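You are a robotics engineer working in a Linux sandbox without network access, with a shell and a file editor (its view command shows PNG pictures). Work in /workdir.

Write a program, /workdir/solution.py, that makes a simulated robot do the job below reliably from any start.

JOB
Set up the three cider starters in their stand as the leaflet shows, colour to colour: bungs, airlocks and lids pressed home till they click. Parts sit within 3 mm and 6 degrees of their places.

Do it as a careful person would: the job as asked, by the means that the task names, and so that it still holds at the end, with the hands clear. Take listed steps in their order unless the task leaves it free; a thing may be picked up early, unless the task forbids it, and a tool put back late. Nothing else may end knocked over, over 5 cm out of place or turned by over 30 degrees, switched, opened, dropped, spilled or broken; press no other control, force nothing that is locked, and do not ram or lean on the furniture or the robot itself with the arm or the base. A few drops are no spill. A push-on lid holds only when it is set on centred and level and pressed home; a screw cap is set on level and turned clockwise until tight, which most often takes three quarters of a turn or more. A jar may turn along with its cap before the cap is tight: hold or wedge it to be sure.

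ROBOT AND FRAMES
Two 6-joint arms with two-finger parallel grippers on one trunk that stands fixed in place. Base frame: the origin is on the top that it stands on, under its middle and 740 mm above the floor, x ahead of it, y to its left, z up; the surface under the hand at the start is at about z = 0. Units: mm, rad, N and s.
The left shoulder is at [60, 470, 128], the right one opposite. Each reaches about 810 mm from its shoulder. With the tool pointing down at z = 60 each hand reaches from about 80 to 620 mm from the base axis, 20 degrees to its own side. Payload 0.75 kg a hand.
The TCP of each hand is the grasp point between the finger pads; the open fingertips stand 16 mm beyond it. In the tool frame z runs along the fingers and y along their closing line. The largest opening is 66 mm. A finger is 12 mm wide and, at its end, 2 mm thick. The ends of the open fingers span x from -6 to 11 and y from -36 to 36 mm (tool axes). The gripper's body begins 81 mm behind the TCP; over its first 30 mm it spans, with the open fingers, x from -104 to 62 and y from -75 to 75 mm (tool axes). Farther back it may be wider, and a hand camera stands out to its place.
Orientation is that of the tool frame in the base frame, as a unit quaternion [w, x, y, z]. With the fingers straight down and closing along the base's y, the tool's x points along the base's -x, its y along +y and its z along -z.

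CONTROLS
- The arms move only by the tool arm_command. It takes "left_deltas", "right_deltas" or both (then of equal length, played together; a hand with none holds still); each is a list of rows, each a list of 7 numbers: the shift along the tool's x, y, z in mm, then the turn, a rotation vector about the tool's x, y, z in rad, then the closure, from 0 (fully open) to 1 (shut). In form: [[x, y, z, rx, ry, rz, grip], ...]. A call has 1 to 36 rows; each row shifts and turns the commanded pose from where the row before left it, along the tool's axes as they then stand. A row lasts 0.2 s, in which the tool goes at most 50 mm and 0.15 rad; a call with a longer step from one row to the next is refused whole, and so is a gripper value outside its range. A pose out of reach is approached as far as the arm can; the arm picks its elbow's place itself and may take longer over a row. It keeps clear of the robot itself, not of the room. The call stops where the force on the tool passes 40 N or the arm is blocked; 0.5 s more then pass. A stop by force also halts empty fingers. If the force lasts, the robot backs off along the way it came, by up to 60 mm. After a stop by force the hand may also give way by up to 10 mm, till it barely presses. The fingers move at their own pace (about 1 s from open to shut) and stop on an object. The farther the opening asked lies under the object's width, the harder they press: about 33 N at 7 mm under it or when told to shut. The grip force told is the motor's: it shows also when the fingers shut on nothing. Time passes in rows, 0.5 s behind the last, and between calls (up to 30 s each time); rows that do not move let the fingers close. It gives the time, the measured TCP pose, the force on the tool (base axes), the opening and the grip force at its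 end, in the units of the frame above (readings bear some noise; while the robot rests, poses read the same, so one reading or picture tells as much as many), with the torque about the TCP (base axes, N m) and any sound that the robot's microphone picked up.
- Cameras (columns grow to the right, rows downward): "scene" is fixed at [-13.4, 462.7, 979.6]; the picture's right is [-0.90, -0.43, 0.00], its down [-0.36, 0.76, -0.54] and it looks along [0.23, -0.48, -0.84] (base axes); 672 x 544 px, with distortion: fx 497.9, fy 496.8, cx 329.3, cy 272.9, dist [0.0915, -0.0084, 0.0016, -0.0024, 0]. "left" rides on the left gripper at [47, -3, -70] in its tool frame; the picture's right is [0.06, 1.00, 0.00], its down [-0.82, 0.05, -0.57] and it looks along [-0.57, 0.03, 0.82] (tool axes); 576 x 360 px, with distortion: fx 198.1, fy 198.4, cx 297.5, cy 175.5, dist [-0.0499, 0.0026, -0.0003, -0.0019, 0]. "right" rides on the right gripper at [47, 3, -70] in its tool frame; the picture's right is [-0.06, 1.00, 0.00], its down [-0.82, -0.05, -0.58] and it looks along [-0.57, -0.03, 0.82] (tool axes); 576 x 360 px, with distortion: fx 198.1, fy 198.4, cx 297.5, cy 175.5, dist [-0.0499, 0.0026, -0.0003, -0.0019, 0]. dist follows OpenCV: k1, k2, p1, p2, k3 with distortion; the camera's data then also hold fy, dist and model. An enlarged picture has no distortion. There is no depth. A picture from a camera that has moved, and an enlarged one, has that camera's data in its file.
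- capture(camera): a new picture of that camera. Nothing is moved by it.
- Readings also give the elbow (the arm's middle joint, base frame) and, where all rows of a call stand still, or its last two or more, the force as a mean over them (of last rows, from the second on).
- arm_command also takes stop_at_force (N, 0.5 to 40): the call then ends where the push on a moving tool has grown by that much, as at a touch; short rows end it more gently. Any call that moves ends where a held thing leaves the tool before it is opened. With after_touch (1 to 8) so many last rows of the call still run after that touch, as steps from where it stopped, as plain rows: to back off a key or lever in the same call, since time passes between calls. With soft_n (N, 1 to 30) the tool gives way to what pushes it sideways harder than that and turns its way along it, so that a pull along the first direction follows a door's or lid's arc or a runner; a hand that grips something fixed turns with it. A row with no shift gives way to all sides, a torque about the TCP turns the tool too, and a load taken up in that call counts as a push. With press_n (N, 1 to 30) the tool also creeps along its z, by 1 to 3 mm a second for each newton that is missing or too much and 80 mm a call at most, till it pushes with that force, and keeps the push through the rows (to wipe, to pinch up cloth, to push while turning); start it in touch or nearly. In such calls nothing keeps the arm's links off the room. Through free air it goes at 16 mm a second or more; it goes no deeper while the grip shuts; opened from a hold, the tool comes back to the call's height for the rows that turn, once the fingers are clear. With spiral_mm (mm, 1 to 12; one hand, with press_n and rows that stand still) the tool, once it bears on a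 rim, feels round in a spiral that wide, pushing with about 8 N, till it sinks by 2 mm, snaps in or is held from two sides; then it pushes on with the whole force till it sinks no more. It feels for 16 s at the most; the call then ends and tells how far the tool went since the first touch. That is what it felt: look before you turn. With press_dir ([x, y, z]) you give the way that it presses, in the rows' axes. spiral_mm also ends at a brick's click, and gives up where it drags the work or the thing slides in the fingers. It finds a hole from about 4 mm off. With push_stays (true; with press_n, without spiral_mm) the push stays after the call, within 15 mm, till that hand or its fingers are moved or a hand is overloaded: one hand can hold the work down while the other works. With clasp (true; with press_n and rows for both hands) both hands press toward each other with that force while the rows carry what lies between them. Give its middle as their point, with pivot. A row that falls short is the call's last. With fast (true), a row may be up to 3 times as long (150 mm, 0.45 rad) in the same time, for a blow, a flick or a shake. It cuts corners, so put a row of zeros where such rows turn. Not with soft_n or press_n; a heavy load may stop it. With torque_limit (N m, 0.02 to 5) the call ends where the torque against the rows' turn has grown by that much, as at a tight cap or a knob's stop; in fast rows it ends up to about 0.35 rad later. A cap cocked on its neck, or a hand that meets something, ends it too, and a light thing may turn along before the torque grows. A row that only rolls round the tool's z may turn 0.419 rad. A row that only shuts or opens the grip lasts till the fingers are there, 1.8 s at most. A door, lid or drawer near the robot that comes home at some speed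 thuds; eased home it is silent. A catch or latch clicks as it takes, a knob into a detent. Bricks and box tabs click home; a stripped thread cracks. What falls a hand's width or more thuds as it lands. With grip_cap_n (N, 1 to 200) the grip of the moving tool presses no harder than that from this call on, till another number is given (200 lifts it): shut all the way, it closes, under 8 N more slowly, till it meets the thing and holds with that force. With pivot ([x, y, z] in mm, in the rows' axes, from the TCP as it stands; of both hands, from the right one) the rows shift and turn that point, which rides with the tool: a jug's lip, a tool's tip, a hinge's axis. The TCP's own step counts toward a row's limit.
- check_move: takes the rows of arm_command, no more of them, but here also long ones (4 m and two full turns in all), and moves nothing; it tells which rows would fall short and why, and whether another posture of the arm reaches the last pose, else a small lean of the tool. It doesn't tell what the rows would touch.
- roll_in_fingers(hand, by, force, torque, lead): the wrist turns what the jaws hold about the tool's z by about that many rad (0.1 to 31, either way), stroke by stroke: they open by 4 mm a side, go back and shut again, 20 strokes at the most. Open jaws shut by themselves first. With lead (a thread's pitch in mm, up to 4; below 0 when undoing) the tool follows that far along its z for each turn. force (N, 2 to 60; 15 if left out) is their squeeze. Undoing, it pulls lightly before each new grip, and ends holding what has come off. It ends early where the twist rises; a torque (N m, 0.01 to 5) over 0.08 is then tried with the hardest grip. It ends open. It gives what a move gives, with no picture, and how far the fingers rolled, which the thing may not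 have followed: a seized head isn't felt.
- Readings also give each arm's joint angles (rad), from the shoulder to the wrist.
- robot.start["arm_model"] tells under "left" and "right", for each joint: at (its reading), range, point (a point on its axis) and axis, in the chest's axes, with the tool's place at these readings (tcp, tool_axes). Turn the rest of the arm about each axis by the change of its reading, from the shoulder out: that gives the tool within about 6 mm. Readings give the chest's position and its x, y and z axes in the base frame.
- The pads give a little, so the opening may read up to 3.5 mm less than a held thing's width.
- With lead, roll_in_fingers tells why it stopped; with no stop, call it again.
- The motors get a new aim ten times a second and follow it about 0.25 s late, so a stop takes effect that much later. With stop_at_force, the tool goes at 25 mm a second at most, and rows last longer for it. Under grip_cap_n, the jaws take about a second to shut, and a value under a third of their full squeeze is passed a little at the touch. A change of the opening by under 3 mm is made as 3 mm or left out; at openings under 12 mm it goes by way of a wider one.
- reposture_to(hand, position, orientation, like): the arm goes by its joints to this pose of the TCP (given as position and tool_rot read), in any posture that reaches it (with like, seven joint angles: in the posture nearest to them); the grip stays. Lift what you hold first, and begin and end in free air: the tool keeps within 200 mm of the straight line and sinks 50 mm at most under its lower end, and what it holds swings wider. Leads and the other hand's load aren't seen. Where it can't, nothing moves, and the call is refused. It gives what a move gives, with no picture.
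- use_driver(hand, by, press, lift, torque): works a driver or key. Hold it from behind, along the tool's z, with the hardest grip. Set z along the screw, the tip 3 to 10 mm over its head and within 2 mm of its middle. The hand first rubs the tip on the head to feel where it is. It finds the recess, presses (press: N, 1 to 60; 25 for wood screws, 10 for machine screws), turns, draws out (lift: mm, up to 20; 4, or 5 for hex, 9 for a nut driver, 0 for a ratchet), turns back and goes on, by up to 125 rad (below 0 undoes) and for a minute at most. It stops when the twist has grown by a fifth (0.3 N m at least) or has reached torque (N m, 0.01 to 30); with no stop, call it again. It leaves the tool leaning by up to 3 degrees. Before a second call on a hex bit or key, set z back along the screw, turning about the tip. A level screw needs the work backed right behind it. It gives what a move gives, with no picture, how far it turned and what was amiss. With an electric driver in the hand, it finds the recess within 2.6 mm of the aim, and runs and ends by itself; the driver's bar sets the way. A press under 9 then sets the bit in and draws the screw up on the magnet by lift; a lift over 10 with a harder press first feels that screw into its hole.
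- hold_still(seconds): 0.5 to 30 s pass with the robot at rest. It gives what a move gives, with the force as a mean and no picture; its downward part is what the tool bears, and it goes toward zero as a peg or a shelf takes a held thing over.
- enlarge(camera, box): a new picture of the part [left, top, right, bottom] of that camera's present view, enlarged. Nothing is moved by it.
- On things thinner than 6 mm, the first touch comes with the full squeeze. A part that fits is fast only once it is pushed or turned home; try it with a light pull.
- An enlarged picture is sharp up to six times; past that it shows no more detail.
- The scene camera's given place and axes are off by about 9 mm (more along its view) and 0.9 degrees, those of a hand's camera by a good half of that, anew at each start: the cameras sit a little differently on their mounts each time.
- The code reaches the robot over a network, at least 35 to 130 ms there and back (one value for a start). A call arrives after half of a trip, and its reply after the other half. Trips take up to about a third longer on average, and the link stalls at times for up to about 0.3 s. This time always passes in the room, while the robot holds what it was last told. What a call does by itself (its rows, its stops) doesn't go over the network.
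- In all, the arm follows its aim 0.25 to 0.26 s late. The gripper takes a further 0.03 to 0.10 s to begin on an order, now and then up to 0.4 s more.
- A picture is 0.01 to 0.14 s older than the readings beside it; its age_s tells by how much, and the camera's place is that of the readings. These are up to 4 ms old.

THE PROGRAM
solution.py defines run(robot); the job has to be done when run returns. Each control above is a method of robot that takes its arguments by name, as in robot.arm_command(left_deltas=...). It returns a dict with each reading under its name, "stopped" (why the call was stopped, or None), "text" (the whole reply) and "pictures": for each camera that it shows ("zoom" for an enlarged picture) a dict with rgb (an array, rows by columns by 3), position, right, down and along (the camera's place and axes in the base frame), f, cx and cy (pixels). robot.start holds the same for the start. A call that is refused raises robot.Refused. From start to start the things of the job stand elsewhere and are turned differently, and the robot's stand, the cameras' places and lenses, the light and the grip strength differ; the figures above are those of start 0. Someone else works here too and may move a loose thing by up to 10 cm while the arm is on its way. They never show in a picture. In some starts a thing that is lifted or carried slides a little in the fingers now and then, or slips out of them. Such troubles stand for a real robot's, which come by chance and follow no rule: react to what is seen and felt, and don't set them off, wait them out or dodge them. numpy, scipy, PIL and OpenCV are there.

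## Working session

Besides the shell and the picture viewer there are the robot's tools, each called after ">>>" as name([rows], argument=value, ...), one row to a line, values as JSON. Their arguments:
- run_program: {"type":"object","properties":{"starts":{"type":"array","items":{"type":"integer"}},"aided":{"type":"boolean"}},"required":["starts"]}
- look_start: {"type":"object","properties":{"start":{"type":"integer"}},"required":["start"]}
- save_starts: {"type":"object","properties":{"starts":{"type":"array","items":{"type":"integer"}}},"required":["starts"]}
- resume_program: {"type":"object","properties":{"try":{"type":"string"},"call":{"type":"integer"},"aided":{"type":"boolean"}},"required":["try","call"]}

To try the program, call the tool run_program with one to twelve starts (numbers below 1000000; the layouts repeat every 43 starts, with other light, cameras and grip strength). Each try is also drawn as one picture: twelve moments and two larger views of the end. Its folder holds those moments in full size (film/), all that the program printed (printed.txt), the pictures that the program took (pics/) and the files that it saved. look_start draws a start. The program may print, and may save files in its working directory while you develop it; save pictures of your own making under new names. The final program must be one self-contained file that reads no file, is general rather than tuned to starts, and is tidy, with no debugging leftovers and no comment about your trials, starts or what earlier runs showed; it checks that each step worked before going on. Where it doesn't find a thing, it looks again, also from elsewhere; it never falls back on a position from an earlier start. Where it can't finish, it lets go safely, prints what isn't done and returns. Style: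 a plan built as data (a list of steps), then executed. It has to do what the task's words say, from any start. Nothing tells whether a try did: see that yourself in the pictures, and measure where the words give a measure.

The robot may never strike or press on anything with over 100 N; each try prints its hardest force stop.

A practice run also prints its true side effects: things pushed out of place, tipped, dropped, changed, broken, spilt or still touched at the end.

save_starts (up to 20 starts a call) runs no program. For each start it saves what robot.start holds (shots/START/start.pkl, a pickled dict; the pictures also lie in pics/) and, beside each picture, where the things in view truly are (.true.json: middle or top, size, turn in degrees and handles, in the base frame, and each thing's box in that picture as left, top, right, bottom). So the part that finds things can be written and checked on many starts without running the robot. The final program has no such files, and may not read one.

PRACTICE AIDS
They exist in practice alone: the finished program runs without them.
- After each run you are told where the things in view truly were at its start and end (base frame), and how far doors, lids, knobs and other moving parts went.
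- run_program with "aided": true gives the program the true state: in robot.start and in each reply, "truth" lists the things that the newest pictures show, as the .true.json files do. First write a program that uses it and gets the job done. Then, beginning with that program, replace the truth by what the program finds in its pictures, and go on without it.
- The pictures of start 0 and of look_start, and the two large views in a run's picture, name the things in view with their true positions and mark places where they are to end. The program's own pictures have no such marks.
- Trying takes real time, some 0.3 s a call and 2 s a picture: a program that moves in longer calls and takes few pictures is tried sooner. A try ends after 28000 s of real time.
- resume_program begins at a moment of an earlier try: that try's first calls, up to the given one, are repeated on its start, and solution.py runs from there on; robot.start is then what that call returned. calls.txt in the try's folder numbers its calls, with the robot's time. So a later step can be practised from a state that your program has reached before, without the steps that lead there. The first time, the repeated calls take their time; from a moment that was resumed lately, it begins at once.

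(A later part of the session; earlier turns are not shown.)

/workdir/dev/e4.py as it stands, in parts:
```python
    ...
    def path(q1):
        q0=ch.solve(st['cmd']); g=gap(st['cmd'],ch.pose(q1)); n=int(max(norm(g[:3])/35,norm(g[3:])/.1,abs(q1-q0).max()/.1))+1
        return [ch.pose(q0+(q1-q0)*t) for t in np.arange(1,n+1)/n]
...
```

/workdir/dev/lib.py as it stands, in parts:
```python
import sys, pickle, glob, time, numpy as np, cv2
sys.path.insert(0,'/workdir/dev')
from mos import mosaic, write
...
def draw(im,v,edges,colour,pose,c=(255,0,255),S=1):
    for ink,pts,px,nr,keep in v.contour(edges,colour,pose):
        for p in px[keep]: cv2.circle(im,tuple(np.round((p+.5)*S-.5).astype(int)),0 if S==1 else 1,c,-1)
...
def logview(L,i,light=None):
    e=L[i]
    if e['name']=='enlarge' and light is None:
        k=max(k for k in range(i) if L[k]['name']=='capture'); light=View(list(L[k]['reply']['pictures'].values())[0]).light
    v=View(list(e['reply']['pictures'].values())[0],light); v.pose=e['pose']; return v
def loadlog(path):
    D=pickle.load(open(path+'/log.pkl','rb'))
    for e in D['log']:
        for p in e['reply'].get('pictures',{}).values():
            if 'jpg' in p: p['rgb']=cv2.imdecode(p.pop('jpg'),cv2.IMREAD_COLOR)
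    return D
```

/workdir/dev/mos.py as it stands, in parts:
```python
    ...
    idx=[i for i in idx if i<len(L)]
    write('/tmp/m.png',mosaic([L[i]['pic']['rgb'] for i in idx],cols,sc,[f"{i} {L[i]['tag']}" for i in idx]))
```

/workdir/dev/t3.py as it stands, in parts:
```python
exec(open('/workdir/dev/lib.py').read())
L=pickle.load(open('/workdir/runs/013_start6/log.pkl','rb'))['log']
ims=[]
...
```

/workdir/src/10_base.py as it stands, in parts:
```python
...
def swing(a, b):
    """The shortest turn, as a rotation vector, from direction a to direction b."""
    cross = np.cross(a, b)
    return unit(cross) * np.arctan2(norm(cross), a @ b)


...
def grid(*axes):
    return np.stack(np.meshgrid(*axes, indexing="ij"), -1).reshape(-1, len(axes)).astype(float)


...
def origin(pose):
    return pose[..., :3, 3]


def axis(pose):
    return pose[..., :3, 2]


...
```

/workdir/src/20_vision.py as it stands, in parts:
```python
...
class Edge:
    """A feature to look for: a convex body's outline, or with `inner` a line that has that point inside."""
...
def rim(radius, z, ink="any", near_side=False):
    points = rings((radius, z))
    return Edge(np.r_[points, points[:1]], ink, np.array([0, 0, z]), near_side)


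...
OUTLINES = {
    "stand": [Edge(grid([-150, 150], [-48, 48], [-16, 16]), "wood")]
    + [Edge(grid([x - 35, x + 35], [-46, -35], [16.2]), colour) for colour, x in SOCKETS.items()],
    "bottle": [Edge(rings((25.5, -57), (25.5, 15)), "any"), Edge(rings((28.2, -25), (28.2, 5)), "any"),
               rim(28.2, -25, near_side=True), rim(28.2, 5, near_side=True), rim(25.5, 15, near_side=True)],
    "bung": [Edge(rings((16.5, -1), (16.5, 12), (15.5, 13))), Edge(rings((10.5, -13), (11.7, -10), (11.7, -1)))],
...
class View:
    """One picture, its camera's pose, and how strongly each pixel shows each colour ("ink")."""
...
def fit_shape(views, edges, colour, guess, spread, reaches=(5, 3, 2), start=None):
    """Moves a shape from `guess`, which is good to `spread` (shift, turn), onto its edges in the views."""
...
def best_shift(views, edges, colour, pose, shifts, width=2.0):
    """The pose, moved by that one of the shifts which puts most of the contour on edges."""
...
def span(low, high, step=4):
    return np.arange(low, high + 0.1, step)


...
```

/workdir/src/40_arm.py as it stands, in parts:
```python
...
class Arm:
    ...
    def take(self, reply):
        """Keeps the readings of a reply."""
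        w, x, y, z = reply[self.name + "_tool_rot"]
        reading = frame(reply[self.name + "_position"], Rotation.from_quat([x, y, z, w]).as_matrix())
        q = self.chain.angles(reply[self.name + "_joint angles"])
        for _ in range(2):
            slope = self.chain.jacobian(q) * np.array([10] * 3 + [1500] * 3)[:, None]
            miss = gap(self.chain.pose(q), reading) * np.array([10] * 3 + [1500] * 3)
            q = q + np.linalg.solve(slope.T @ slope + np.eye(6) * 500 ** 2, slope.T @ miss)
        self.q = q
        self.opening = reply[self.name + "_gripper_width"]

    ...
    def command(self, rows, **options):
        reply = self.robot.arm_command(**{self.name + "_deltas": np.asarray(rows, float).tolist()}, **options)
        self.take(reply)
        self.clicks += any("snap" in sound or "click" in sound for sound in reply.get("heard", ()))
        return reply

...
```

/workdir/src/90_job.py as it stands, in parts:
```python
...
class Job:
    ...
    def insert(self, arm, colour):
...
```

```bash
cd /workdir && ls runs/ && sed -n 1,140p runs/018_start2/trace.txt | cut -c1-170
```

```text
002_start0
003_start1
004_start0
005_start0
006_start1
006_start3
006_start8
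007_start10
007_start12
007_start15
007_start3
007_start7
007_start8
008_start12
009_start12
010_start0
010_start1
010_start10
010_start11
010_start2
010_start3
010_start4
010_start5
010_start6
010_start7
010_start8
010_start9
011_start3
011_start6
012_start3
012_start6
013_start6
014_start6
015_start6
016_start3
016_start6
017_start6
018_start14
018_start2
018_start5
018_start6
  64 t  87 PICK green bottle green True
  67 t 121   at left [394. 191. 172.] q [-0.7   0.13  1.61  0.    1.21  0.07] miss [-2.4  1.1 -4.4]
  69 t 121   see_part green bottle sup 0.68/0.68 moved [-1.   0.9  1. ] est-true [0.4 0.6 1.2] tilt 0/0 true [391. 194.  61.]
  72 t 124     descend 28 miss [ 0.3  0.2 -0.4] [-0.  -0.2  0.1]
  74 t 125   see_part green bottle sup 0.68/0.68 moved [ 0.3 -0.3 -0.8] est-true [0.7 0.3 0.4] tilt 0/0 true [391. 194.  61.]
  78 t 129     descend 0 miss [-0.8 -0.6 -0.7] [ 0.1 -0.   0.5]
  83 t 133   see_held green bottle sup 0.61/0.61 w 33.7 dG [-0.1  0.6 -0.6] [-1. -0.  0.] est-true [0.8 0.4 1. ] tilt 1/1 true [388. 195. 110.]
  83 t 133 PUT green bottle green True left lean 12
  85 t 137   at left [214.  81. 184.] q [-1.2   0.07  1.66 -0.    1.21  0.09] miss [-0.3 -0.3  1.7]
  87 t 137   see_held green bottle sup 0.57/0.57 w 33.7 dG [-0.3 -0.1  0.3] [ 0. -0. -0.] est-true [ 0.2 -0.6  0.6] tilt 0/0 true [211.  85. 124.]
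  88 t 137   see_stand sup 0.86/0.86 est-true [ 0.6 -0.3 -0.2] tilt 0/0 true [211.  81.  16.]
  91 t 140     descend 27 miss [ 0.2 -0.5 -0.1] [-0.1  0.1 -0.1]
  92 t 141     sink 6.0 push 2 off [-0.1  0.5 19.2] [ 0.2 -0.1 -0. ] Fz 2.2 
  93 t 142     sink 6.0 push 2 off [-0.1  0.9 11. ] [ 0.3 -0.1  0. ] Fz 2.2 
  94 t 142     sink 6.0 push 2 off [-0.   0.9  2.1] [ 0.3 -0.1  0. ] Fz 1.7 
  95 t 143     sink 2.1 push 2 off [-0.1  0.3  1.2] [-0.1 -0.3  0.1] Fz 15.0 
  96 t 144     sink 1.2 push 2 off [0.  0.1 1.2] [-0.1 -0.3  0.1] Fz 14.8 
 101 t 149   see_starter green bottle sup 0.71/0.71 moved [0.1 0.8 1.8] est-true [ 0.7 -0.5  1.6] tilt 0/0 true [211.  86.  69.]
 101 t 149 PICK yellow bottle yellow True
 104 t 154   at left [ 48. 289. 180.] q [-1.66 -0.6   2.28  0.03  1.46 -0.12] miss [0.6 1.6 3.8]
 106 t 154   see_part yellow bottle sup 0.77/0.77 moved [1.2 0.  1.2] est-true [ 0.7 -0.4  1.5] tilt 0/0 true [ 45. 293.  61.]
 107 t 155     descend 28 miss [-0.8 -0.3 -0.8] [ 0.4  0.3 -0.2]
 109 t 156   see_part yellow bottle sup 0.74/0.74 moved [-0.5  0.1  0.2] est-true [ 0.2 -0.3  1.8] tilt 0/0 true [ 45. 293.  61.]
 111 t 158     descend 0 miss [ 0.1 -0.8  0.3] [-0.5 -0.   0.1]
 116 t 162   see_held yellow bottle sup 0.75/0.75 w 32.6 dG [-0.1 -0.   0.4] [ 0. -0. -0.] est-true [ 0.4 -0.2  1.4] tilt 0/1 true [ 45. 295. 114.]
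 116 t 162 PUT yellow bottle yellow True left lean 0
 118 t 169   at left [125.  81. 182.] q [-1.42  0.13  1.57  0.03  1.46 -1.45] miss [ 1.4 -0.9 -1.7]
 120 t 169   see_held yellow bottle sup 0.68/0.68 w 32.6 dG [-0.4 -0.   1. ] [-0.  0.  0.] est-true [ 1.1 -0.4 -0.2] tilt 1/0 true [117.  84. 121.]
 121 t 169   see_stand sup 0.91/0.91 est-true [-0.3 -0.2  0.2] tilt 0/0 true [211.  81.  16.]
 124 t 172     descend 27 miss [-0.7  0.7  1. ] [-0.4 -0.1 -0.2]
 125 t 172     sink 6.0 push 2 off [ 0.3  1.  19.6] [ 0.  -0.  -0.1] Fz 2.8 
 126 t 173     sink 6.0 push 2 off [ 0.5  0.8 11.2] [ 0.2 -0.   0.1] Fz 2.1 
 127 t 174     sink 6.0 push 2 off [0.4 0.4 2.7] [ 0.6  0.1 -0. ] Fz 2.4 
 128 t 175     sink 2.7 push 2 off [ 0.4  0.3 -0.2] [0.5 0.1 0. ] Fz 13.6 
 133 t 180   see_starter yellow bottle sup 0.79/0.79 moved [-0.2  1.7  0.3] est-true [0.5 0.7 0.6] tilt 0/0 true [115.  85.  69.]
 133 t 180 PICK red bottle red True
 136 t 186   at left [317. 473. 177.] q [ 0.01 -0.33  2.09  0.02  1.38 -0.01] miss [0.4 2.  1.3]
 138 t 186   see_part red bottle sup 0.75/0.75 moved [ 0.6 -0.6  0.7] est-true [-0.1  0.6  1. ] tilt 0/0 true [312. 472.  61.]
 139 t 187     descend 28 miss [ 0.5 -0.4 -1.2] [ 0.2  0.1 -0.2]
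 141 t 188   see_part red bottle sup 0.70/0.70 moved [ 0.1 -0.1  0. ] est-true [-0.   0.5  1. ] tilt 0/0 true [312. 472.  61.]
 144 t 191     descend 0 miss [-0.2 -0.9 -0.7] [ 0.2 -0.3 -0.2]
 149 t 195   see_held red bottle sup 0.67/0.67 w 32.9 dG [-0.5  0.4  0.1] [-1. -0.  0.] est-true [0.2 1.4 0.5] tilt 1/1 true [310. 471. 113.]
 149 t 195 PUT red bottle red True left lean 0
 151 t 202   at left [312.  82. 184.] q [-1.01  0.36  1.24  0.02  1.55 -0.52] miss [ 1.5 -0.7 -0. ]
 153 t 202   see_held red bottle sup 0.70/0.70 w 32.9 dG [ 0.  -0.1  0.3] [ 0.  0. -0.] est-true [0.9 0.1 0.5] tilt 0/0 true [306.  85. 123.]
 154 t 202   see_stand sup 0.85/0.85 est-true [0.3 0.6 0.3] tilt 0/0 true [211.  81.  16.]
 158 t 205     descend 27 miss [-0.  -0.3  0.2] [-0.6 -0.1 -0.3]
 159 t 206     sink 6.0 push 2 off [-0.7  0.2 19.3] [-0.  -0.2 -0.3] Fz 1.9 
 160 t 207     sink 6.0 push 2 off [-0.1  1.  11.8] [ 0.1 -0.1 -0. ] Fz 2.5 
 161 t 208     sink 6.0 push 2 off [0.4 0.6 4.4] [ 0.  -0.1  0.1] Fz 1.3 
 162 t 208     sink 4.4 push 2 off [0.1 0.7 0.3] [ 0.  -0.1  0.3] Fz 10.6 
 167 t 213   see_starter red bottle sup 0.79/0.79 moved [-0.   1.1  1. ] est-true [0.2 0.2 1.2] tilt 0/0 true [306.  87.  69.]
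 167 t 213 PICK yellow bung yellow True
 170 t 220   at left [297. 271.  83.] q [-0.71 -0.04  2.13  0.03  1.05 -0.1 ] miss [ 2.3 -0.9 -2.2]
 172 t 220   see_part yellow bung sup 1.00/1.00 moved [ 0.5 -0.2  0.6] est-true [ 0.3 -0.1  0.6] tilt 0/0 true [290. 275.  13.]
 176 t 223     descend 28 miss [-0.  -0.5 -0.3] [ 0.2  0.2 -0.6]
 178 t 224   see_part yellow bung sup 1.00/1.00 moved [-0.1  0.   0.4] est-true [ 0.2 -0.1  1. ] tilt 0/0 true [290. 275.  13.]
 180 t 226     descend 0 miss [-0.6  0.1 -0.3] [-0.1 -0.1  0.1]
 185 t 231   see_held yellow bung sup 0.88/0.88 w 30.4 dG [-0.4  0.2  1.3] [ -2. -10.  -0.] est-true [ 1.5 -0.4  0.1] tilt 10/0 true [290. 276.  68.]
 185 t 231 PUT yellow bung yellow True left lean -10
 187 t 236   at left [120.  78. 200.] q [-1.42  0.24  1.36 -0.01  1.72 -0.13] miss [-0.6 -0.9 -2.2]
 189 t 236   see_held yellow bung sup 0.71/0.71 w 30.4 dG [-0.2  0.   0.1] [-0. -3. -0.] est-true [ 0.8 -1.2 -1.1] tilt 3/10 true [115.  85. 186.]
 190 t 236   see_starter yellow bottle sup 0.81/0.81 moved [-0.3  0.1 -2. ] est-true [ 1.  -0.  -1.6] tilt 0/0 true [115.  85.  69.]
 195 t 242     descend 15 miss [ 0.3  0.3 -1.1] [ 0.5 -0.1 -0.1]
 196 t 242     sink 6.0 push 2 off [-0.1 -2.3  9.1] [-0.4 -0.2 -0.1] Fz 10.2 
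 197 t 243     sink 6.0 push 2 off [ 0.3 -3.7  7.2] [-0.8 -0.4  0. ] Fz 10.4 
 198 t 244     sink 6.0 push 2 off [ 0.5 -4.2  4.9] [-0.9 -0.5 -0.1] Fz 12.9 
 199 t 245     sink 3.9 push 2 off [ 0.5 -4.1  4.8] [-0.9 -0.5 -0.1] Fz 13.3 
 204 t 250   see_starter yellow bung sup 0.74/0.74 moved [-0.3 -0.1  4.1] est-true [ 0.8 -0.1  1.5] tilt 0/0 true [115.  85. 132.]
 204 t 250 PRESS yellow bung
 207 t 253   at left [119.  79. 221.] q [-1.42 -0.02  1.64 -0.    1.32  0.13] miss [-0.   0.3  3. ]
 208 t 253   see_starter yellow bung sup 0.82/0.82 moved [ 0.2 -0.4 -0.1] est-true [ 1.  -0.5  1.4] tilt 0/0 true [115.  85. 132.]
 211 t 256     descend 5 miss [ 0.3 -0.  -0.4] [-0.1  0.  -0.1]
 212 t 257     sink 4.6 push 0 off [-0.8 -0.9  1.1] [-0.1  0.  -0.1] Fz 5.8 
 213 t 258     sink 1.0 push 4 off [-1.2 -0.6  0.2] [-0.   0.1  0.2] Fz 5.6 
 214 t 259     sink 1.0 push 7 off [-1.2 -0.5 -0.1] [-0.   0.1  0.2] Fz 17.9 
 215 t 259     sink 1.0 push 10 off [-1.1 -0.4 -0.2] [-0.   0.3  0.1] Fz 18.3 
 216 t 260     !! left None snap F [1.7, -13.1, 25.6] w 18.4
 216 t 260     sink 1.0 push 14 off [-0.7 -0.2 -0.8] [0.1 0.3 0. ] Fz 25.6 snap
 217 t 261     sink 1.0 push 18 off [-0.6 -0.2 -0.8] [0.  0.2 0. ] Fz 27.3 
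 218 t 262     sink 1.0 push 21 off [-0.5 -0.  -0.8] [0.  0.2 0. ] Fz 34.0 
 219 t 262     sink 1.0 push 24 off [-0.4  0.2 -0.8] [ 0.   0.2 -0.1] Fz 35.1 
 220 t 264     !! left stopped in row 1 (left hand): the force on the tool passed its limit at 40 N (the readings are from after the stop); the commanded pose is now the 
 220 t 264 RECOVER the left hand met something
 224 t 267 PRESS yellow bung
 227 t 270   at left [120.  77. 219.] q [-1.45 -0.02  1.64  0.05  1.31 -0.17] miss [-0.4 -0.8  0.5]
 228 t 270   see_starter yellow bung sup 0.86/0.86 moved [ 0.   0.2 -1. ] est-true [ 1.  -0.3  1.4] tilt 0/0 true [115.  85. 131.]
 232 t 274     descend 5 miss [-0.3  0.5 -1.4] [ 0.3 -0.   0.1]
 233 t 275     sink 3.6 push 0 off [-1.2  0.3  1.3] [ 0.2  0.2 -0.3] Fz 4.8 
 234 t 276     sink 1.0 push 4 off [-1.1  0.3 -0. ] [ 0.1 -0.  -0.2] Fz 11.1 
 235 t 276     sink 1.0 push 7 off [-1.   0.3  0. ] [ 0.   0.1 -0.2] Fz 17.0 
 236 t 277     sink 1.0 push 10 off [-0.9  0.6  0. ] [-0.3  0.1 -0.1] Fz 22.2 
 237 t 278     sink 1.0 push 14 off [-0.7  0.7  0. ] [-0.3  0.4 -0. ] Fz 21.9 
 238 t 279     sink 1.0 push 18 off [-1.1  1.8  0.1] [-0.   0.6 -0.1] Fz 20.1 
 239 t 279     sink 1.0 push 21 off [-1.2  1.9  0.1] [-0.   0.6 -0.1] Fz 25.0 
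 240 t 280     sink 1.0 push 24 off [-1.2  2.   0.1] [-0.   0.5 -0.1] Fz 30.2 
 241 t 281     sink 1.0 push 28 off [-1.3  2.1  0.1] [ 0.   0.6 -0.1] Fz 36.5 
 242 t 282     !! left stopped in row 1 (left hand): the force on the tool passed its limit at 43 N (the readings are from after the stop); the commanded pose is now the 
 242 t 282 RECOVER the left hand met something
 246 t 286 PRESS yellow bung
 249 t 289   at left [120.  79. 215.] q [-1.39 -0.    1.64 -0.07  1.33  0.43] miss [ 1.5  0.9 -2.1]
 250 t 289   see_starter yellow bung sup 0.85/0.85 moved [-0.2  0.2 -0.2] est-true [ 0.8 -0.1  1.2] tilt 0/0 true [115.  85. 131.]
 253 t 292     descend 5 miss [-0.4 -0.1  0.1] [-0.2  0.  -0. ]
 254 t 293     sink 5.1 push 0 off [-1.2 -0.4  0.8] [ 0.1  0.1 -0.2] Fz 5.0 
 255 t 294     sink 1.0 push 4 off [-1.1 -0.3  0.2] [ 0.1  0.1 -0.2] Fz 9.1 
 256 t 294     sink 1.0 push 7 off [-0.9 -0.2  0.1] [ 0.1 -0.2 -0.1] Fz 17.6 
 257 t 295     sink 1.0 push 10 off [-0.7 -0.1  0.2] [ 0.1 -0.1 -0.1] Fz 22.4 
 258 t 296     sink 1.0 push 14 off [-0.9  0.5  0. ] [ 0.1 -0.3 -0.1] Fz 23.6 
 259 t 297     sink 1.0 push 18 off [-0.9  0.7  0. ] [ 0.1 -0.3 -0.1] Fz 30.9 
 260 t 298     sink 1.0 push 21 off [-0.9  0.9  0.1] [ 0.  -0.4 -0.1] Fz 33.9 
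 261 t 299     !! left stopped in row 1 (left hand): the force on the tool passed its limit at 40 N (the readings are from after the stop); the commanded pose is now the 
 261 t 299 RECOVER the left hand met something
 265 t 302 PRESS yellow bung
 268 t 305   at left [120.  79. 216.] q [-1.42 -0.02  1.65 -0.    1.3   0.12] miss [ 0.4  0.7 -1. ]
 269 t 305   see_starter yellow bung sup 0.83/0.83 moved [ 0.3  0.2 -0.1] est-true [0.1 0.1 1.1] tilt 0/0 true [116.  85. 131.]
 273 t 309     descend 5 miss [-0.3  0.   0.6] [ 0.   0.3 -0.2]
 274 t 310     sink 5.6 push 0 off [-1.6  0.1  1.7] [-0.  -0.1 -0.1] Fz 5.4 
 275 t 310     sink 1.0 push 4 off [-1.7  0.5  0.3] [ 0.1 -0.2 -0.1] Fz 7.9 
 276 t 311     sink 1.0 push 7 off [-1.6  0.6  0.2] [ 0.1 -0.1 -0.1] Fz 16.4 
 277 t 312     sink 1.0 push 10 off [-1.5  0.8  0.2] [ 0.1  0.  -0.1] Fz 17.0 
 278 t 313     sink 1.0 push 14 off [-1.2  0.9  0.2] [ 0.   0.  -0.1] Fz 26.1 
 279 t 314     sink 1.0 push 18 off [-1.1  0.8  0.3] [-0.   0.1 -0.3] Fz 29.9 
 280 t 314     sink 1.0 push 21 off [-1.2  0.9  0.3] [-0.   0.1 -0.3] Fz 36.5 
 281 t 315     sink 1.0 push 24 off [-1.1  1.1  0.3] [-0.   0.  -0.4] Fz 36.6 
 282 t 316     !! left stopped in row 1 (left hand): the force on the tool passed its limit at 40 N (the readings are from after the stop); the commanded pose is now the 
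 282 t 316 RECOVER the left hand met something
 286 t 320 PRESS yellow bung
 289 t 325   at left [120.  81. 212.] q [-1.52  0.04  1.6   0.2   1.4  -1.04] miss [-2.9 -0.1 -5. ]
 290 t 325   see_starter yellow bung sup 0.71/0.71 moved [0.4 0.9 0.7] est-true [0.5 0.1 1.8] tilt 0/0 true [116.  86. 131.]
 294 t 328     descend 5 miss [ 0.8 -0.3 -1.2] [ 0.2 -0.1  0.1]
 295 t 329     sink 3.8 push 0 off [ 0.3 -0.4  0.9] [-0.   0.  -0.1] Fz 4.7 
 296 t 330     sink 1.0 push 4 off [-0.5  0.  -0.4] [ 0.1 -0.  -0. ] Fz 10.5 
 297 t 331     sink 1.0 push 7 off [-0.4  0.3 -0.5] [-0.   0.5  0.1] Fz 17.5 
 298 t 332     sink 1.0 push 10 off [-1.   0.5 -0.3] [-0.1  0.7  0. ] Fz 21.5 
 299 t 332     sink 1.0 push 14 off [-2.   1.6 -0. ] [-0.1  1.1  0. ] Fz 25.6 
 300 t 333     sink 1.0 push 18 off [-2.6  2.2  0.1] [-0.1  1.7  0.4] Fz 28.4 
 301 t 334     sink 1.0 push 21 off [-3.1  2.7  0.2] [-0.2  2.1  0.6] Fz 26.1 
 302 t 335     sink 1.0 push 24 off [-3.8  3.2 -0. ] [-0.1  2.5  0.8] Fz 32.6 
 303 t 336     sink 1.0 push 28 off [-4.1  3.6  0.1] [-0.1  3.   1. ] Fz 37.7 
 304 t 336     !! left stopped in row 1 (left hand): the force on the tool passed its limit at 43 N (the readings are from after the stop); the commanded pose is now the 
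```

```bash
cd /workdir && cat dev/mos.py && cat > dev/fits.py <<'EOF'
# usage: fits.py RUN "cond(i,tag)" cols scale [nofit] -> /tmp/m.png ; draws last fit on each picture
import sys; sys.path.insert(0,'/workdir/dev')
from lib import *
ims=[]
for run in sys.argv[1].split(','):
    D=loadlog('/workdir/runs/'+run); L=D['log']
    for i,e in enumerate(L):
        if not e['reply'].get('pictures'): continue
        tag=e['tag']; zoom=e['name']=='enlarge'
        if not eval(sys.argv[2]): continue
        pic=list(e['reply']['pictures'].values())[0]; im=np.array(pic['rgb']).copy()
        if e.get('fits') and len(sys.argv)<6:
            f=max(e['fits'],key=lambda f:f['support']); v=View(pic,f['light']); v.pose=f['pose']
            draw(im,v,[Edge(*x) for x in f['edges']],f['colour'],f['fit'])
        cv2.putText(im,'%s %d %s'%(run[4:],i+1,tag),(4,14),0,0.5,(0,0,255),1)
        ims.append(im)
print(len(ims))
s=float(sys.argv[4]); cols=int(sys.argv[3])
ims=[cv2.resize(i,(int(576*s),int(360*s)),interpolation=cv2.INTER_AREA) for i in ims[:24]]
while len(ims)%cols: ims.append(ims[0]*0)
cv2.imwrite('/tmp/m.png',np.vstack([np.hstack(ims[k:k+cols]) for k in range(0,len(ims),cols)])[...,::-1])
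EOF
export OMP_NUM_THREADS=1 OPENBLAS_NUM_THREADS=1; python3 dev/fits.py 018_start2,018_start14,018_start6 "zoom and 'held' in tag and 'bung' in tag" 3 0.9
```

```text
import sys, pickle, numpy as np, cv2
def mosaic(ims,cols=3,scale=1.0,labels=None):
    H=max(i.shape[0] for i in ims); W=max(i.shape[1] for i in ims)
    rows=(len(ims)+cols-1)//cols
    M=np.zeros((rows*H,cols*W,3),np.uint8)
    for k,i in enumerate(ims):
        y,x=(k//cols)*H,(k%cols)*W
        M[y:y+i.shape[0],x:x+i.shape[1]]=i
        cv2.putText(M,str(k if labels is None else labels[k]),(x+4,y+18),0,0.55,(0,255,255),2)
    if scale!=1: M=cv2.resize(M,None,fx=scale,fy=scale,interpolation=cv2.INTER_AREA)
    return M
def write(name,rgb): cv2.imwrite(name,rgb[...,::-1])
if __name__=='__main__':
    L=pickle.load(open(sys.argv[1],'rb'))['log']
    idx=eval(sys.argv[2]); cols=int(sys.argv[3]) if len(sys.argv)>3 else 3; sc=float(sys.argv[4]) if len(sys.argv)>4 else 1
    idx=[i for i in idx if i<len(L)]
    write('/tmp/m.png',mosaic([L[i]['pic']['rgb'] for i in idx],cols,sc,[f"{i} {L[i]['tag']}" for i in idx]))
17
```

View /tmp/m.png

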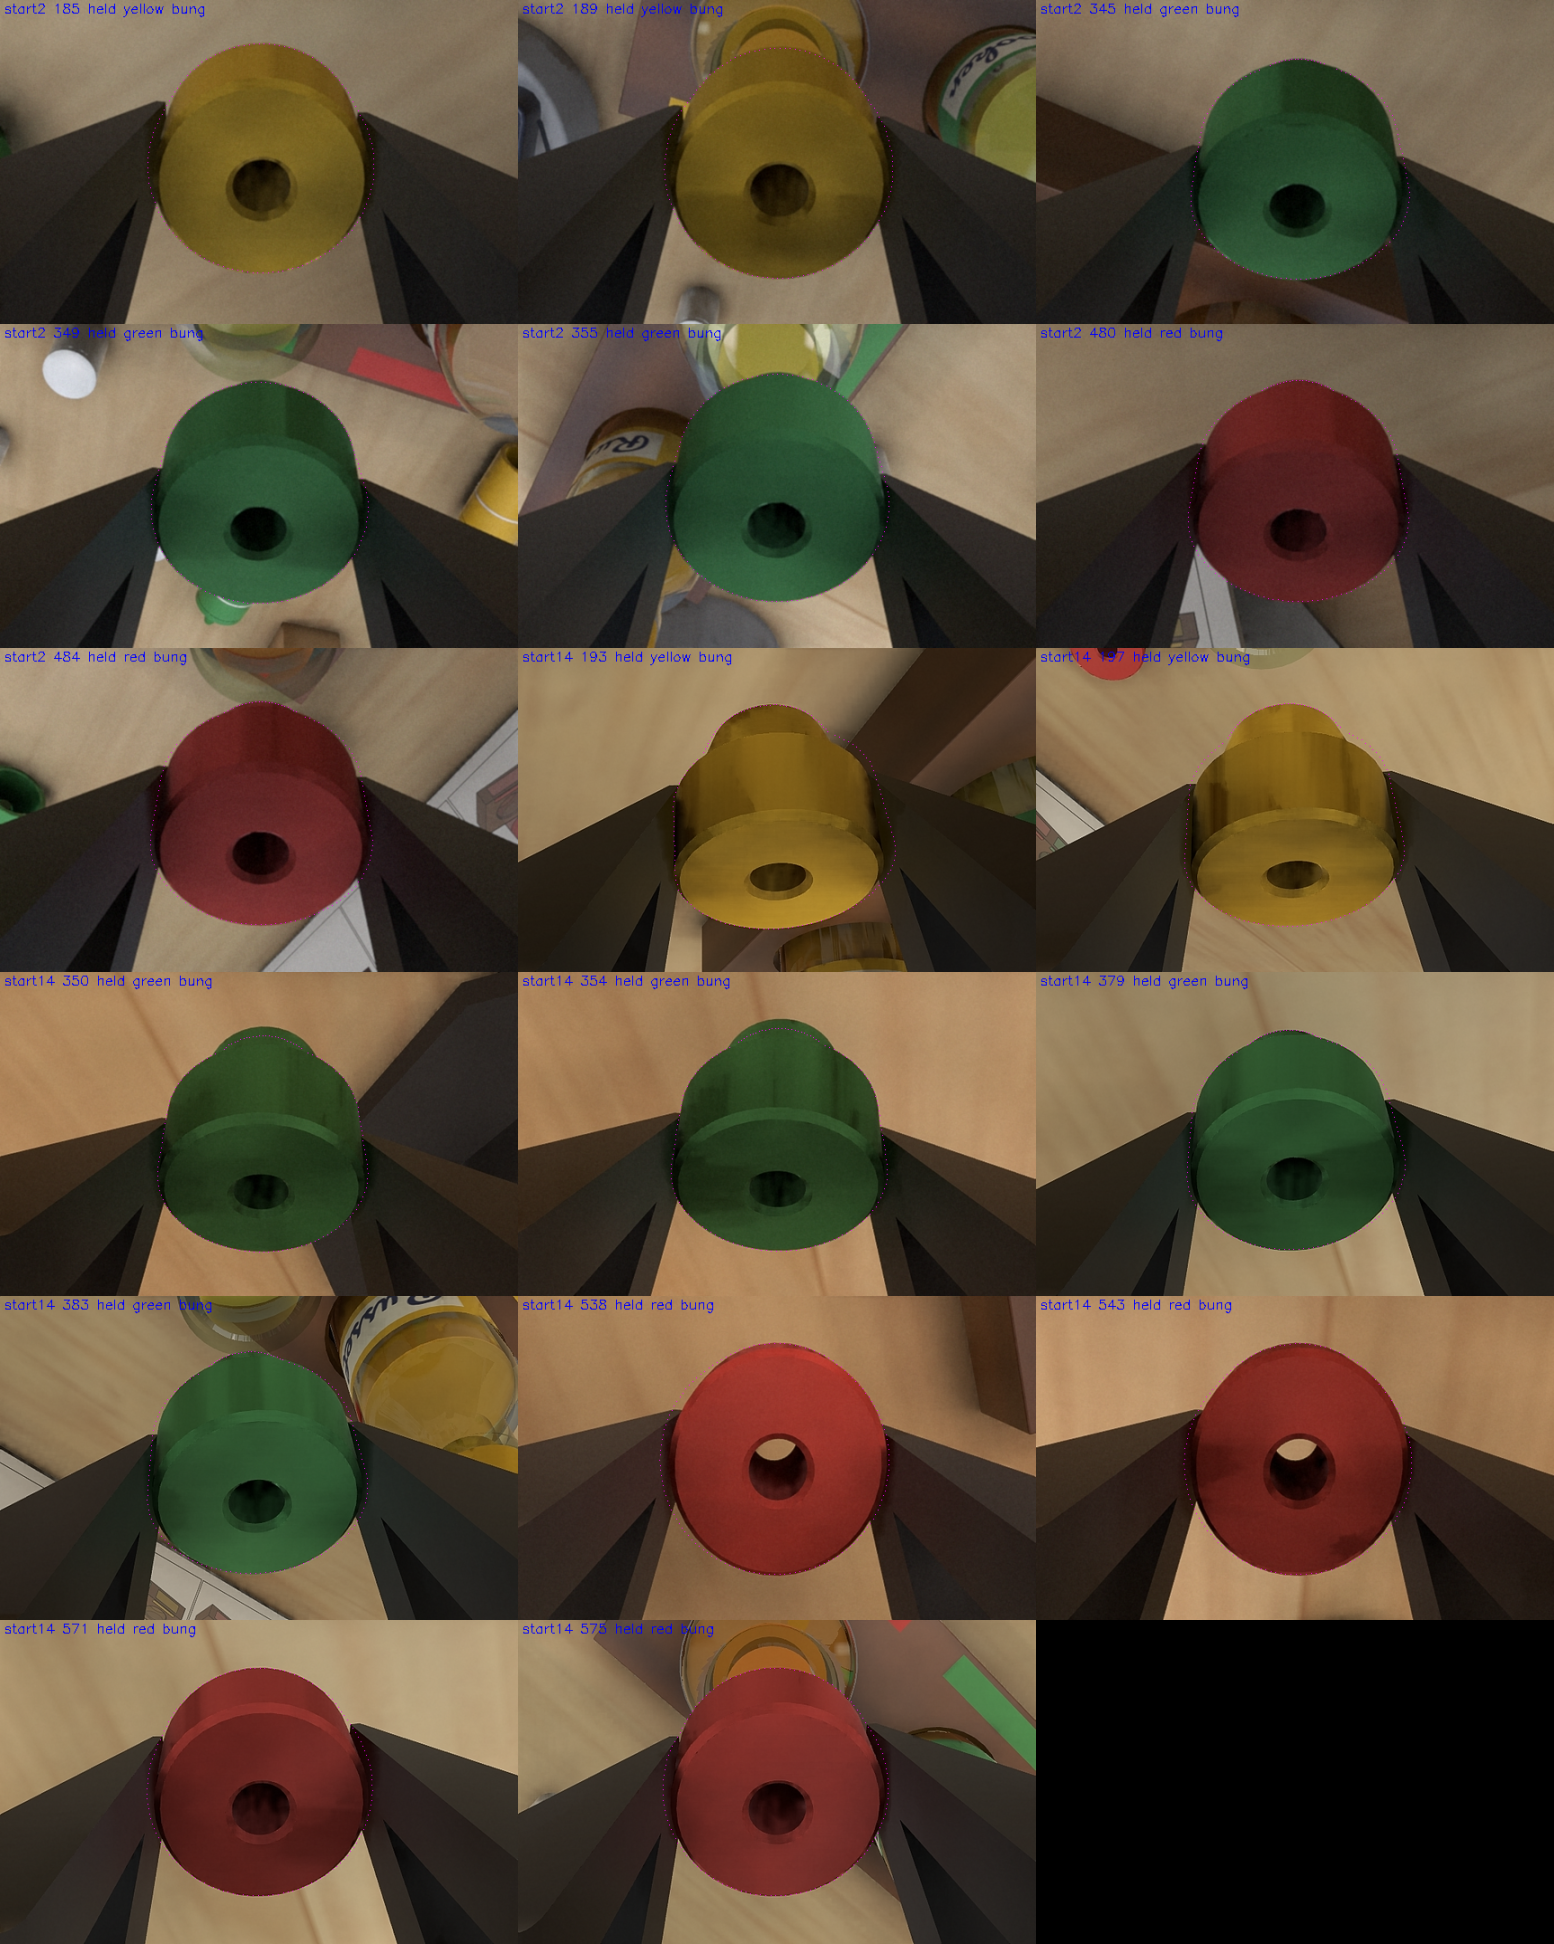

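```bash
cd /workdir && cat > dev/t7.py <<'EOF'
import sys; sys.path.insert(0,'/workdir/dev')
from lib import *
data=[]
for run in ('018_start2','018_start14','018_start6'):
    D=loadlog('/workdir/runs/'+run); L=D['log']; 
    for i,e in enumerate(L):
        if e['name']=='enlarge' and e['tag'].startswith('held') and 'bung' in e['tag'] and L[i-1]['name']=='arm_command':
            f=e['fits'][0]; pic=e['reply']['pictures']['zoom']; v=View(pic,f['light']); v.pose=f['pose']
            v.ink['blocked']=np.unpackbits(f['blocked'])[:360*576].reshape(360,576)*np.uint8(255)
            data.append((v,f,L[i-1]['reply'][e['args']['camera']+'_gripper_width']))
print(len(data),[d[2] for d in data])
def sq(edges,s): return [Edge(e.points*s,e.ink,None if e.inner is None else e.inner*s,e.near_side) for e in edges]
for sx in (1,1.01,1.02,1.03):
  for off in (0.5,1,1.5):
    out=[]
    for v,f,w in data:
        E=sq(OUTLINES['bung']+[rim(4.4,12)],np.array([sx,(w+off)/33,1]))
        g=f['guess']; st=best_shift([v],E,f['colour'],g,grid(span(-3,3,.5),span(-2,2,.5),[0]),3)
        r=fit_shape([v],E,f['colour'],g,np.r_[1,.7,1,.015,.03,.015],(8,5,3,2),st)
        out.append(np.r_[r.support,origin(r.pose)-origin(g),np.degrees(swing(axis(g),axis(r.pose)))])
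    out=np.array(out); print(sx,off,out.mean(0).round(2),out.std(0).round(2))
EOF
export OMP_NUM_THREADS=1 OPENBLAS_NUM_THREADS=1; python3 dev/t7.py
```

```text
Traceback (most recent call last):
  File "/workdir/dev/t7.py", line 9, in <module>
    v.ink['blocked']=np.unpackbits(f['blocked'])[:360*576].reshape(360,576)*np.uint8(255)
                     ~~~~~~~~~~~~~~~~~~~~~~~~~~~~~~~~~~~~~~~~~~~~~^^^^^^^^^
ValueError: cannot reshape array of size 206208 into shape (360,576)
```

```bash
cd /workdir && sed -i "s/np.unpackbits(f\['blocked'\])\[:360\*576\].reshape(360,576)/np.unpackbits(f['blocked'])[:v.rgb[...,0].size].reshape(v.rgb.shape[:2])/" dev/t7.py && export OMP_NUM_THREADS=1 OPENBLAS_NUM_THREADS=1; python3 dev/t7.py
```

```text
8 [30.4, 30.2, 29.7, 30.2, 30.2, 30.2, 30.5, 30.0]
1 0.5 [ 0.93  0.12  0.12 -0.14 -0.   -0.24 -0.  ] [0.06 0.28 0.09 0.3  0.21 0.41 0.06]
1 1 [ 0.97 -0.01  0.14  0.1  -0.03 -0.25 -0.01] [0.03 0.31 0.08 0.3  0.17 0.31 0.05]
1 1.5 [ 0.95 -0.14  0.14  0.33 -0.02 -0.19 -0.02] [0.04 0.33 0.07 0.3  0.23 0.24 0.05]
1.01 0.5 [ 0.9  -0.11  0.13  0.28  0.01 -0.12 -0.  ] [0.07 0.27 0.1  0.36 0.24 0.46 0.07]
1.01 1 [ 0.97 -0.24  0.15  0.5  -0.01 -0.13 -0.01] [0.03 0.3  0.08 0.37 0.18 0.31 0.05]
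1.01 1.5 [ 0.97 -0.38  0.16  0.76 -0.   -0.08 -0.01] [0.03 0.32 0.07 0.38 0.18 0.21 0.05]
1.02 0.5 [ 0.85 -0.36  0.15  0.71  0.04  0.03  0.  ] [0.06 0.28 0.11 0.45 0.29 0.51 0.08]
1.02 1 [ 0.97 -0.47  0.16  0.92  0.01  0.   -0.  ] [0.04 0.3  0.09 0.46 0.21 0.36 0.06]
1.02 1.5 [ 0.98 -0.61  0.18  1.17  0.01  0.02 -0.01] [0.03 0.33 0.07 0.47 0.17 0.22 0.05]
1.03 0.5 [ 0.8  -0.59  0.16  1.15  0.07  0.17  0.01] [0.06 0.3  0.11 0.56 0.34 0.57 0.08]
1.03 1 [ 0.94 -0.71  0.18  1.35  0.03  0.13 -0.  ] [0.05 0.32 0.09 0.56 0.25 0.41 0.07]
1.03 1.5 [ 0.98 -0.84  0.19  1.58  0.01  0.14 -0.  ] [0.03 0.34 0.08 0.56 0.18 0.26 0.05]
```

```bash
cd /workdir && head -24 runs/018_start6/trace.txt | cut -c1-260; grep -c . runs/018_start*/trace.txt; grep -h "see_held" runs/018_start*/trace.txt | grep bottle | cut -c1-150; cat > /tmp/q.py <<'EOF'
import sys; sys.path.insert(0,'/workdir/dev')
from lib import *
D=loadlog('/workdir/runs/018_start6'); L=D['log']
for i in range(74,86):
    e=L[i]; r=e['reply']
    print(i+1,e['name'],{k:(np.round(v,2).tolist() if k.endswith('deltas') else v) for k,v in e['args'].items()})
    if e['name']=='arm_command': print('   ',r['t'],r['left_position'],r['left_gripper_width'],r['left_finger_force'],r['left_force'],r.get('heard'),[ (t['centre'],t['tilt']) for t in r['truth'] if 'bottle' in t['name'] and 'starter' in t['name']])
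EOF
python3 /tmp/q.py | cut -c1-420
```

```text
  64 t  88 PICK yellow bottle yellow True
  67 t 121   at left [395. 315. 175.] q [-0.43 -0.2   2.04  0.02  0.94  0.2 ] miss [ 1.6 -0.9 -1.9]
  69 t 121   see_part yellow bottle sup 0.57/0.57 moved [1.  0.8 0.2] est-true [ 1.2 -0.1  0.5] tilt 0/0 true [382. 321.  61.]
  72 t 124     descend 28 miss [0.8 0.4 0.4] [-0.1 -0.1  0.1]
  74 t 125   see_part yellow bottle sup 0.60/0.60 moved [-0.2  0.3 -0.1] est-true [1.  0.2 0.4] tilt 0/0 true [382. 321.  61.]
  76 t 127     descend 0 miss [ 0.6  0.7 -0.6] [ 0.2 -0.4 -0.4]
  79 t 131     !! left stopped in row 4 (left hand): the held thing left the tool; the commanded pose is now the measured one None F [-0.2, 0.5, 0.0] w 0.0
  79 t 131 RECOVER the left hand met something
  83 t 135 SEARCH yellow bottle
  85 t 138   at left [307. 431. 267.] q [ 0.04 -0.42  1.9  -0.21  1.64  1.35] miss [-0.1 -1.5 -3.3]
  86 t 138 PICK yellow bottle yellow True
  89 t 144   at left [391. 358. 176.] q [-0.2   0.19  1.57 -0.2   1.77  2.5 ] miss [-0.6  0.3 -1. ]
  91 t 144   see_part yellow bottle sup 0.15/0.15 moved None lost
  91 t 144 RECOVER the yellow bottle is not where it was
  93 t 146 SEARCH yellow bottle
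  95 t 150   at left [309. 435. 272.] q [ 0.06 -0.42  1.88 -0.21  1.66  1.37] miss [1.8 2.7 1.6]
  98 t 153   at left [351. 408. 275.] q [-0.16 -0.22  1.66 -0.03  1.72  1.38] miss [-2.6 -1.6 -0.4]
 101 t 156   at left [310. 392. 260.] q [-0.45 -0.17  1.68  0.24  1.92  0.66] miss [ 1.3 -0.7  0.2]
 104 t 162   at left [319. 362. 229.] q [-0.19 -0.1   1.75 -0.25  1.83 -0.38] miss [ 0.6  1.1 -0.5]
 107 t 170   at left [346. 174. 280.] q [-1.05  0.27  1.13  0.58  1.92  1.63] miss [ 0.4 -2.1  0.1]
 108 t 170 PICK yellow bottle yellow True
 111 t 176   at left [380. 390. 173.] q [-0.17  0.17  1.6  -0.09  1.82  2.78] miss [ 2.1  2.6 -3.9]
 113 t 176   see_part yellow bottle sup 0.14/0.14 moved None lost
 113 t 176 RECOVER the yellow bottle is not where it was
runs/018_start14/trace.txt:658
runs/018_start2/trace.txt:597
runs/018_start5/trace.txt:725
runs/018_start6/trace.txt:117
  80 t 130   see_held yellow bottle sup 0.58/0.58 w 32.8 dG [-0.6 -0.7  0. ] [ 1. -0. -0.] est-true [ 0.6 -0.9  1.4] tilt 1/0 true [407. 327. 112.]
  84 t 137   see_held yellow bottle sup 0.57/0.61 w 32.8 dG [ 0.3  0.1 -0.4] [-0.  0.  0.] est-true [ 0.1 -0.9  2. ] tilt 1/1 true [385.  48. 122.]
 118 t 169   see_held red bottle sup 0.55/0.56 w 33.5 dG [ 0.8 -0.2 -2.3] [-0. -1.  0.] est-true [-0.   0.4  4.3] tilt 0/2 true [277. -81. 109.]
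 122 t 173   see_held red bottle sup 0.63/0.63 w 33.5 dG [-0.2 -0.2  0.6] [0. 0. 0.] est-true [-0.7 -0.5  3.6] tilt 0/1 true [ 387. -145.  125.]
 157 t 204   see_held green bottle sup 0.61/0.61 w 33.5 dG [-0.4  0.3 -0.5] [-0. -0.  0.] est-true [ 0.4 -0.3  2. ] tilt 1/1 true [398. 222. 112.]
 161 t 212   see_held green bottle sup 0.57/0.57 w 33.5 dG [-0.5 -0.1 -0.3] [ 0. -1. -0.] est-true [-0.2 -0.2  3.3] tilt 1/0 true [385. -49. 123.]
  83 t 133   see_held green bottle sup 0.61/0.61 w 33.7 dG [-0.1  0.6 -0.6] [-1. -0.  0.] est-true [0.8 0.4 1. ] tilt 1/1 true [388. 195. 110.]
  87 t 137   see_held green bottle sup 0.57/0.57 w 33.7 dG [-0.3 -0.1  0.3] [ 0. -0. -0.] est-true [ 0.2 -0.6  0.6] tilt 0/0 true [211.  85. 124.]
 116 t 162   see_held yellow bottle sup 0.75/0.75 w 32.6 dG [-0.1 -0.   0.4] [ 0. -0. -0.] est-true [ 0.4 -0.2  1.4] tilt 0/1 true [ 45. 295. 114.]
 120 t 169   see_held yellow bottle sup 0.68/0.68 w 32.6 dG [-0.4 -0.   1. ] [-0.  0.  0.] est-true [ 1.1 -0.4 -0.2] tilt 1/0 true [117.  84. 121.]
 149 t 195   see_held red bottle sup 0.67/0.67 w 32.9 dG [-0.5  0.4  0.1] [-1. -0.  0.] est-true [0.2 1.4 0.5] tilt 1/1 true [310. 471. 113.]
 153 t 202   see_held red bottle sup 0.70/0.70 w 32.9 dG [ 0.  -0.1  0.3] [ 0.  0. -0.] est-true [0.9 0.1 0.5] tilt 0/0 true [306.  85. 123.]
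 875 t2422   see_held red bottle sup 0.66/0.66 w 33.5 dG [-0.6 -0.  -0.1] [ 0. -0. -0.] est-true [ 0.5 -0.8  1.3] tilt 1/0 true [177. 145. 112.]
 879 t2427   see_held red bottle sup 0.64/0.64 w 33.5 dG [-0.3  0.1 -0.2] [-0. -0.  0.] est-true [ 0.8 -0.5  2.5] tilt 1/0 true [378.  -8. 122.]
 909 t2453   see_held green bottle sup 0.56/0.56 w 33.5 dG [ 0.1 -0.3 -0.4] [ 0. -1.  0.] est-true [-0.  -0.6  2.1] tilt 0/1 true [472. 308. 109.]
 913 t2458   see_held green bottle sup 0.58/0.60 w 33.5 dG [0.2 0.4 0. ] [-0.  0. -0.] est-true [ 0.7 -0.4  2.1] tilt 1/1 true [380.  86. 126.]
 942 t2485   see_held yellow bottle sup 0.62/0.62 w 33.5 dG [ 0.2 -0.2 -0.3] [ 0.  0. -0.] est-true [-1.  -0.5  1.3] tilt 1/1 true [214. 419. 113.]
 946 t2492   see_held yellow bottle sup 0.64/0.64 w 33.5 dG [-0.1  0.   0.3] [-0.  0.  0.] est-true [ 0.4 -0.6  0.9] tilt 1/0 true [379. 183. 122.]
 170 t 258   see_held red bottle sup 0.63/0.63 w 33.6 dG [-0.3  0.1 -0.2] [-0.  0.  0.] est-true [-0.1  0.6  0.7] tilt 0/0 true [292. 431. 116.]
 174 t 265   see_held red bottle sup 0.61/0.61 w 33.6 dG [ 0.1 -0.  -0.2] [ 0. -0. -0.] est-true [ 0.9 -0.7 -0.5] tilt 0/0 true [236.  25. 120.]
 203 t 293   see_held green bottle sup 0.51/0.54 w 32.9 dG [-0.6 -0.2 -0.5] [-0. -0.  0.] est-true [-0.2 -0.7  2.2] tilt 1/0 true [ 96. 322. 113.]
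 208 t 305   see_held green bottle sup 0.65/0.65 w 32.9 dG [0.  0.  0.7] [ 1.  0. -0.] est-true [ 0.9 -1.1  0.4] tilt 1/1 true [325.  18. 120.]
75 arm_command {'left_deltas': [[11.04, -3.33, 20.66, 0.02, 0.04, 0.02, 0.21], [4.07, -1.65, 8.42, 0.01, 0.0, 0.02, 0.21]]}
    126.4 [385.2, 324.2, 126.7] 52.1 0.0 [-1.0, -1.3, 4.4] None [([382.0, 321.0, 61.0], 0), ([95.0, 321.0, 61.0], 0), ([292.0, 432.0, 61.0], 0)]
76 arm_command {'left_deltas': [[2.34, -4.14, 9.85, 0.0, -0.0, 0.02, 0.21]]}
    127.2 [385.7, 322.8, 115.7] 52.1 0.1 [1.0, 1.7, 4.6] None [([382.0, 321.0, 61.0], 0), ([95.0, 321.0, 61.0], 0), ([292.0, 432.0, 61.0], 0)]
77 arm_command {'left_deltas': [[0.0, 0.0, 0.0, 0.0, 0.0, 0.0, 1.0]], 'grip_cap_n': 200}
    128.4 [385.7, 322.2, 115.1] 33.6 33.0 [0.8, 0.0, 9.1] None [([383.0, 321.0, 61.0], 0), ([95.0, 321.0, 61.0], 0), ([292.0, 432.0, 61.0], 0)]
78 arm_command {'left_deltas': [[0.0, 0.0, 0.0, 0.0, 0.0, 0.0, 1.0]]}
    129.2 [385.7, 322.1, 115.0] 33.6 33.2 [0.1, -0.4, 9.8] None [([383.0, 321.0, 61.0], 0), ([95.0, 321.0, 61.0], 0), ([292.0, 432.0, 61.0], 0)]
79 arm_command {'left_deltas': [[-12.25, 3.71, -24.55, -0.01, -0.03, -0.01, 1.0], [-4.72, 1.89, -12.91, -0.0, 0.0, -0.0, 1.0], [-5.28, 1.93, -12.51, -0.0, 0.0, -0.0, 1.0], [-4.73, 1.85, -12.9, -0.0, 0.0, -0.0, 1.0]]}
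    131.2 [386.6, 323.2, 168.6] 0.0 23.2 [-0.2, 0.5, 0.0] None [([368.0, 396.0, 28.0], 90), ([95.0, 321.0, 61.0], 0), ([292.0, 432.0, 61.0], 0)]
80 arm_command {'left_deltas': [[0.0, 0.0, 0.0, 0.0, 0.0, 0.0, 1.0]]}
    132.0 [386.6, 323.2, 168.6] 0.0 22.9 [0.3, -0.1, 0.8] None [([368.0, 396.0, 28.0], 90), ([95.0, 321.0, 61.0], 0), ([292.0, 432.0, 61.0], 0)]
81 arm_command {'left_deltas': [[-0.0, -0.0, 0.0, 0.0, -0.0, -0.0, 1.0]]}
    132.8 [386.6, 323.2, 168.6] 0.0 23.2 [-1.2, 0.7, 0.0] None [([368.0, 396.0, 28.0], 90), ([95.0, 321.0, 61.0], 0), ([292.0, 432.0, 61.0], 0)]
82 arm_command {'left_deltas': [[0.0, 0.0, 0.0, 0.0, 0.0, 0.0, 0.21]], 'grip_cap_n': 200}
    134.2 [386.6, 323.2, 168.5] 52.3 0.1 [0.6, -0.5, 1.1] None [([368.0, 396.0, 28.0], 90), ([95.0, 321.0, 61.0], 0), ([292.0, 432.0, 61.0], 0)]
83 arm_command {'right_deltas': [[0.0, 0.0, 0.0, 0.0, 0.0, 0.0, 0.0]]}
    135.0 [386.6, 323.2, 168.5] 52.3 0.0 [1.1, -0.5, 1.4] None [([368.0, 396.0, 28.0], 90), ([95.0, 321.0, 61.0], 0), ([292.0, 432.0, 61.0], 0)]
84 arm_command {'left_deltas': [[8.26, 14.11, -18.04, 0.01, 0.02, 0.06, 0.21], [12.05, 9.93, -13.12, 0.02, 0.03, 0.07, 0.21], [13.18, 6.96, -13.49, 0.02, 0.03, 0.07, 0.21], [13.82, 3.85, -13.79, 0.03, 0.02, 0.07, 0.21], [13.96, 0.68, -14.0, 0.03, 0.02, 0.07, 0.21], [13.58, -2.48, -14.1, 0.04, 0.01, 0.08, 0.21], [12.68, -5.52, -14.1, 0.04, 0.0, 0.08, 0.21], [11.28, -8.38, -13.97, 0.04, -0.01, 0.08, 0.21], [9.41, -10.9
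    137.5 [296.2, 438.8, 259.5] 52.3 0.1 [1.9, -1.3, -4.7] None [([368.0, 396.0, 28.0], 90), ([95.0, 321.0, 61.0], 0), ([292.0, 432.0, 61.0], 0)]
85 arm_command {'left_deltas': [[0.0, 0.0, 0.0, 0.0, 0.0, 0.0, 0.21]]}
    138.3 [295.7, 439.0, 260.0] 52.3 0.1 [2.7, -1.3, -4.2] None [([368.0, 396.0, 28.0], 90), ([95.0, 321.0, 61.0], 0), ([292.0, 432.0, 61.0], 0)]
86 capture {'camera': 'left'}
```

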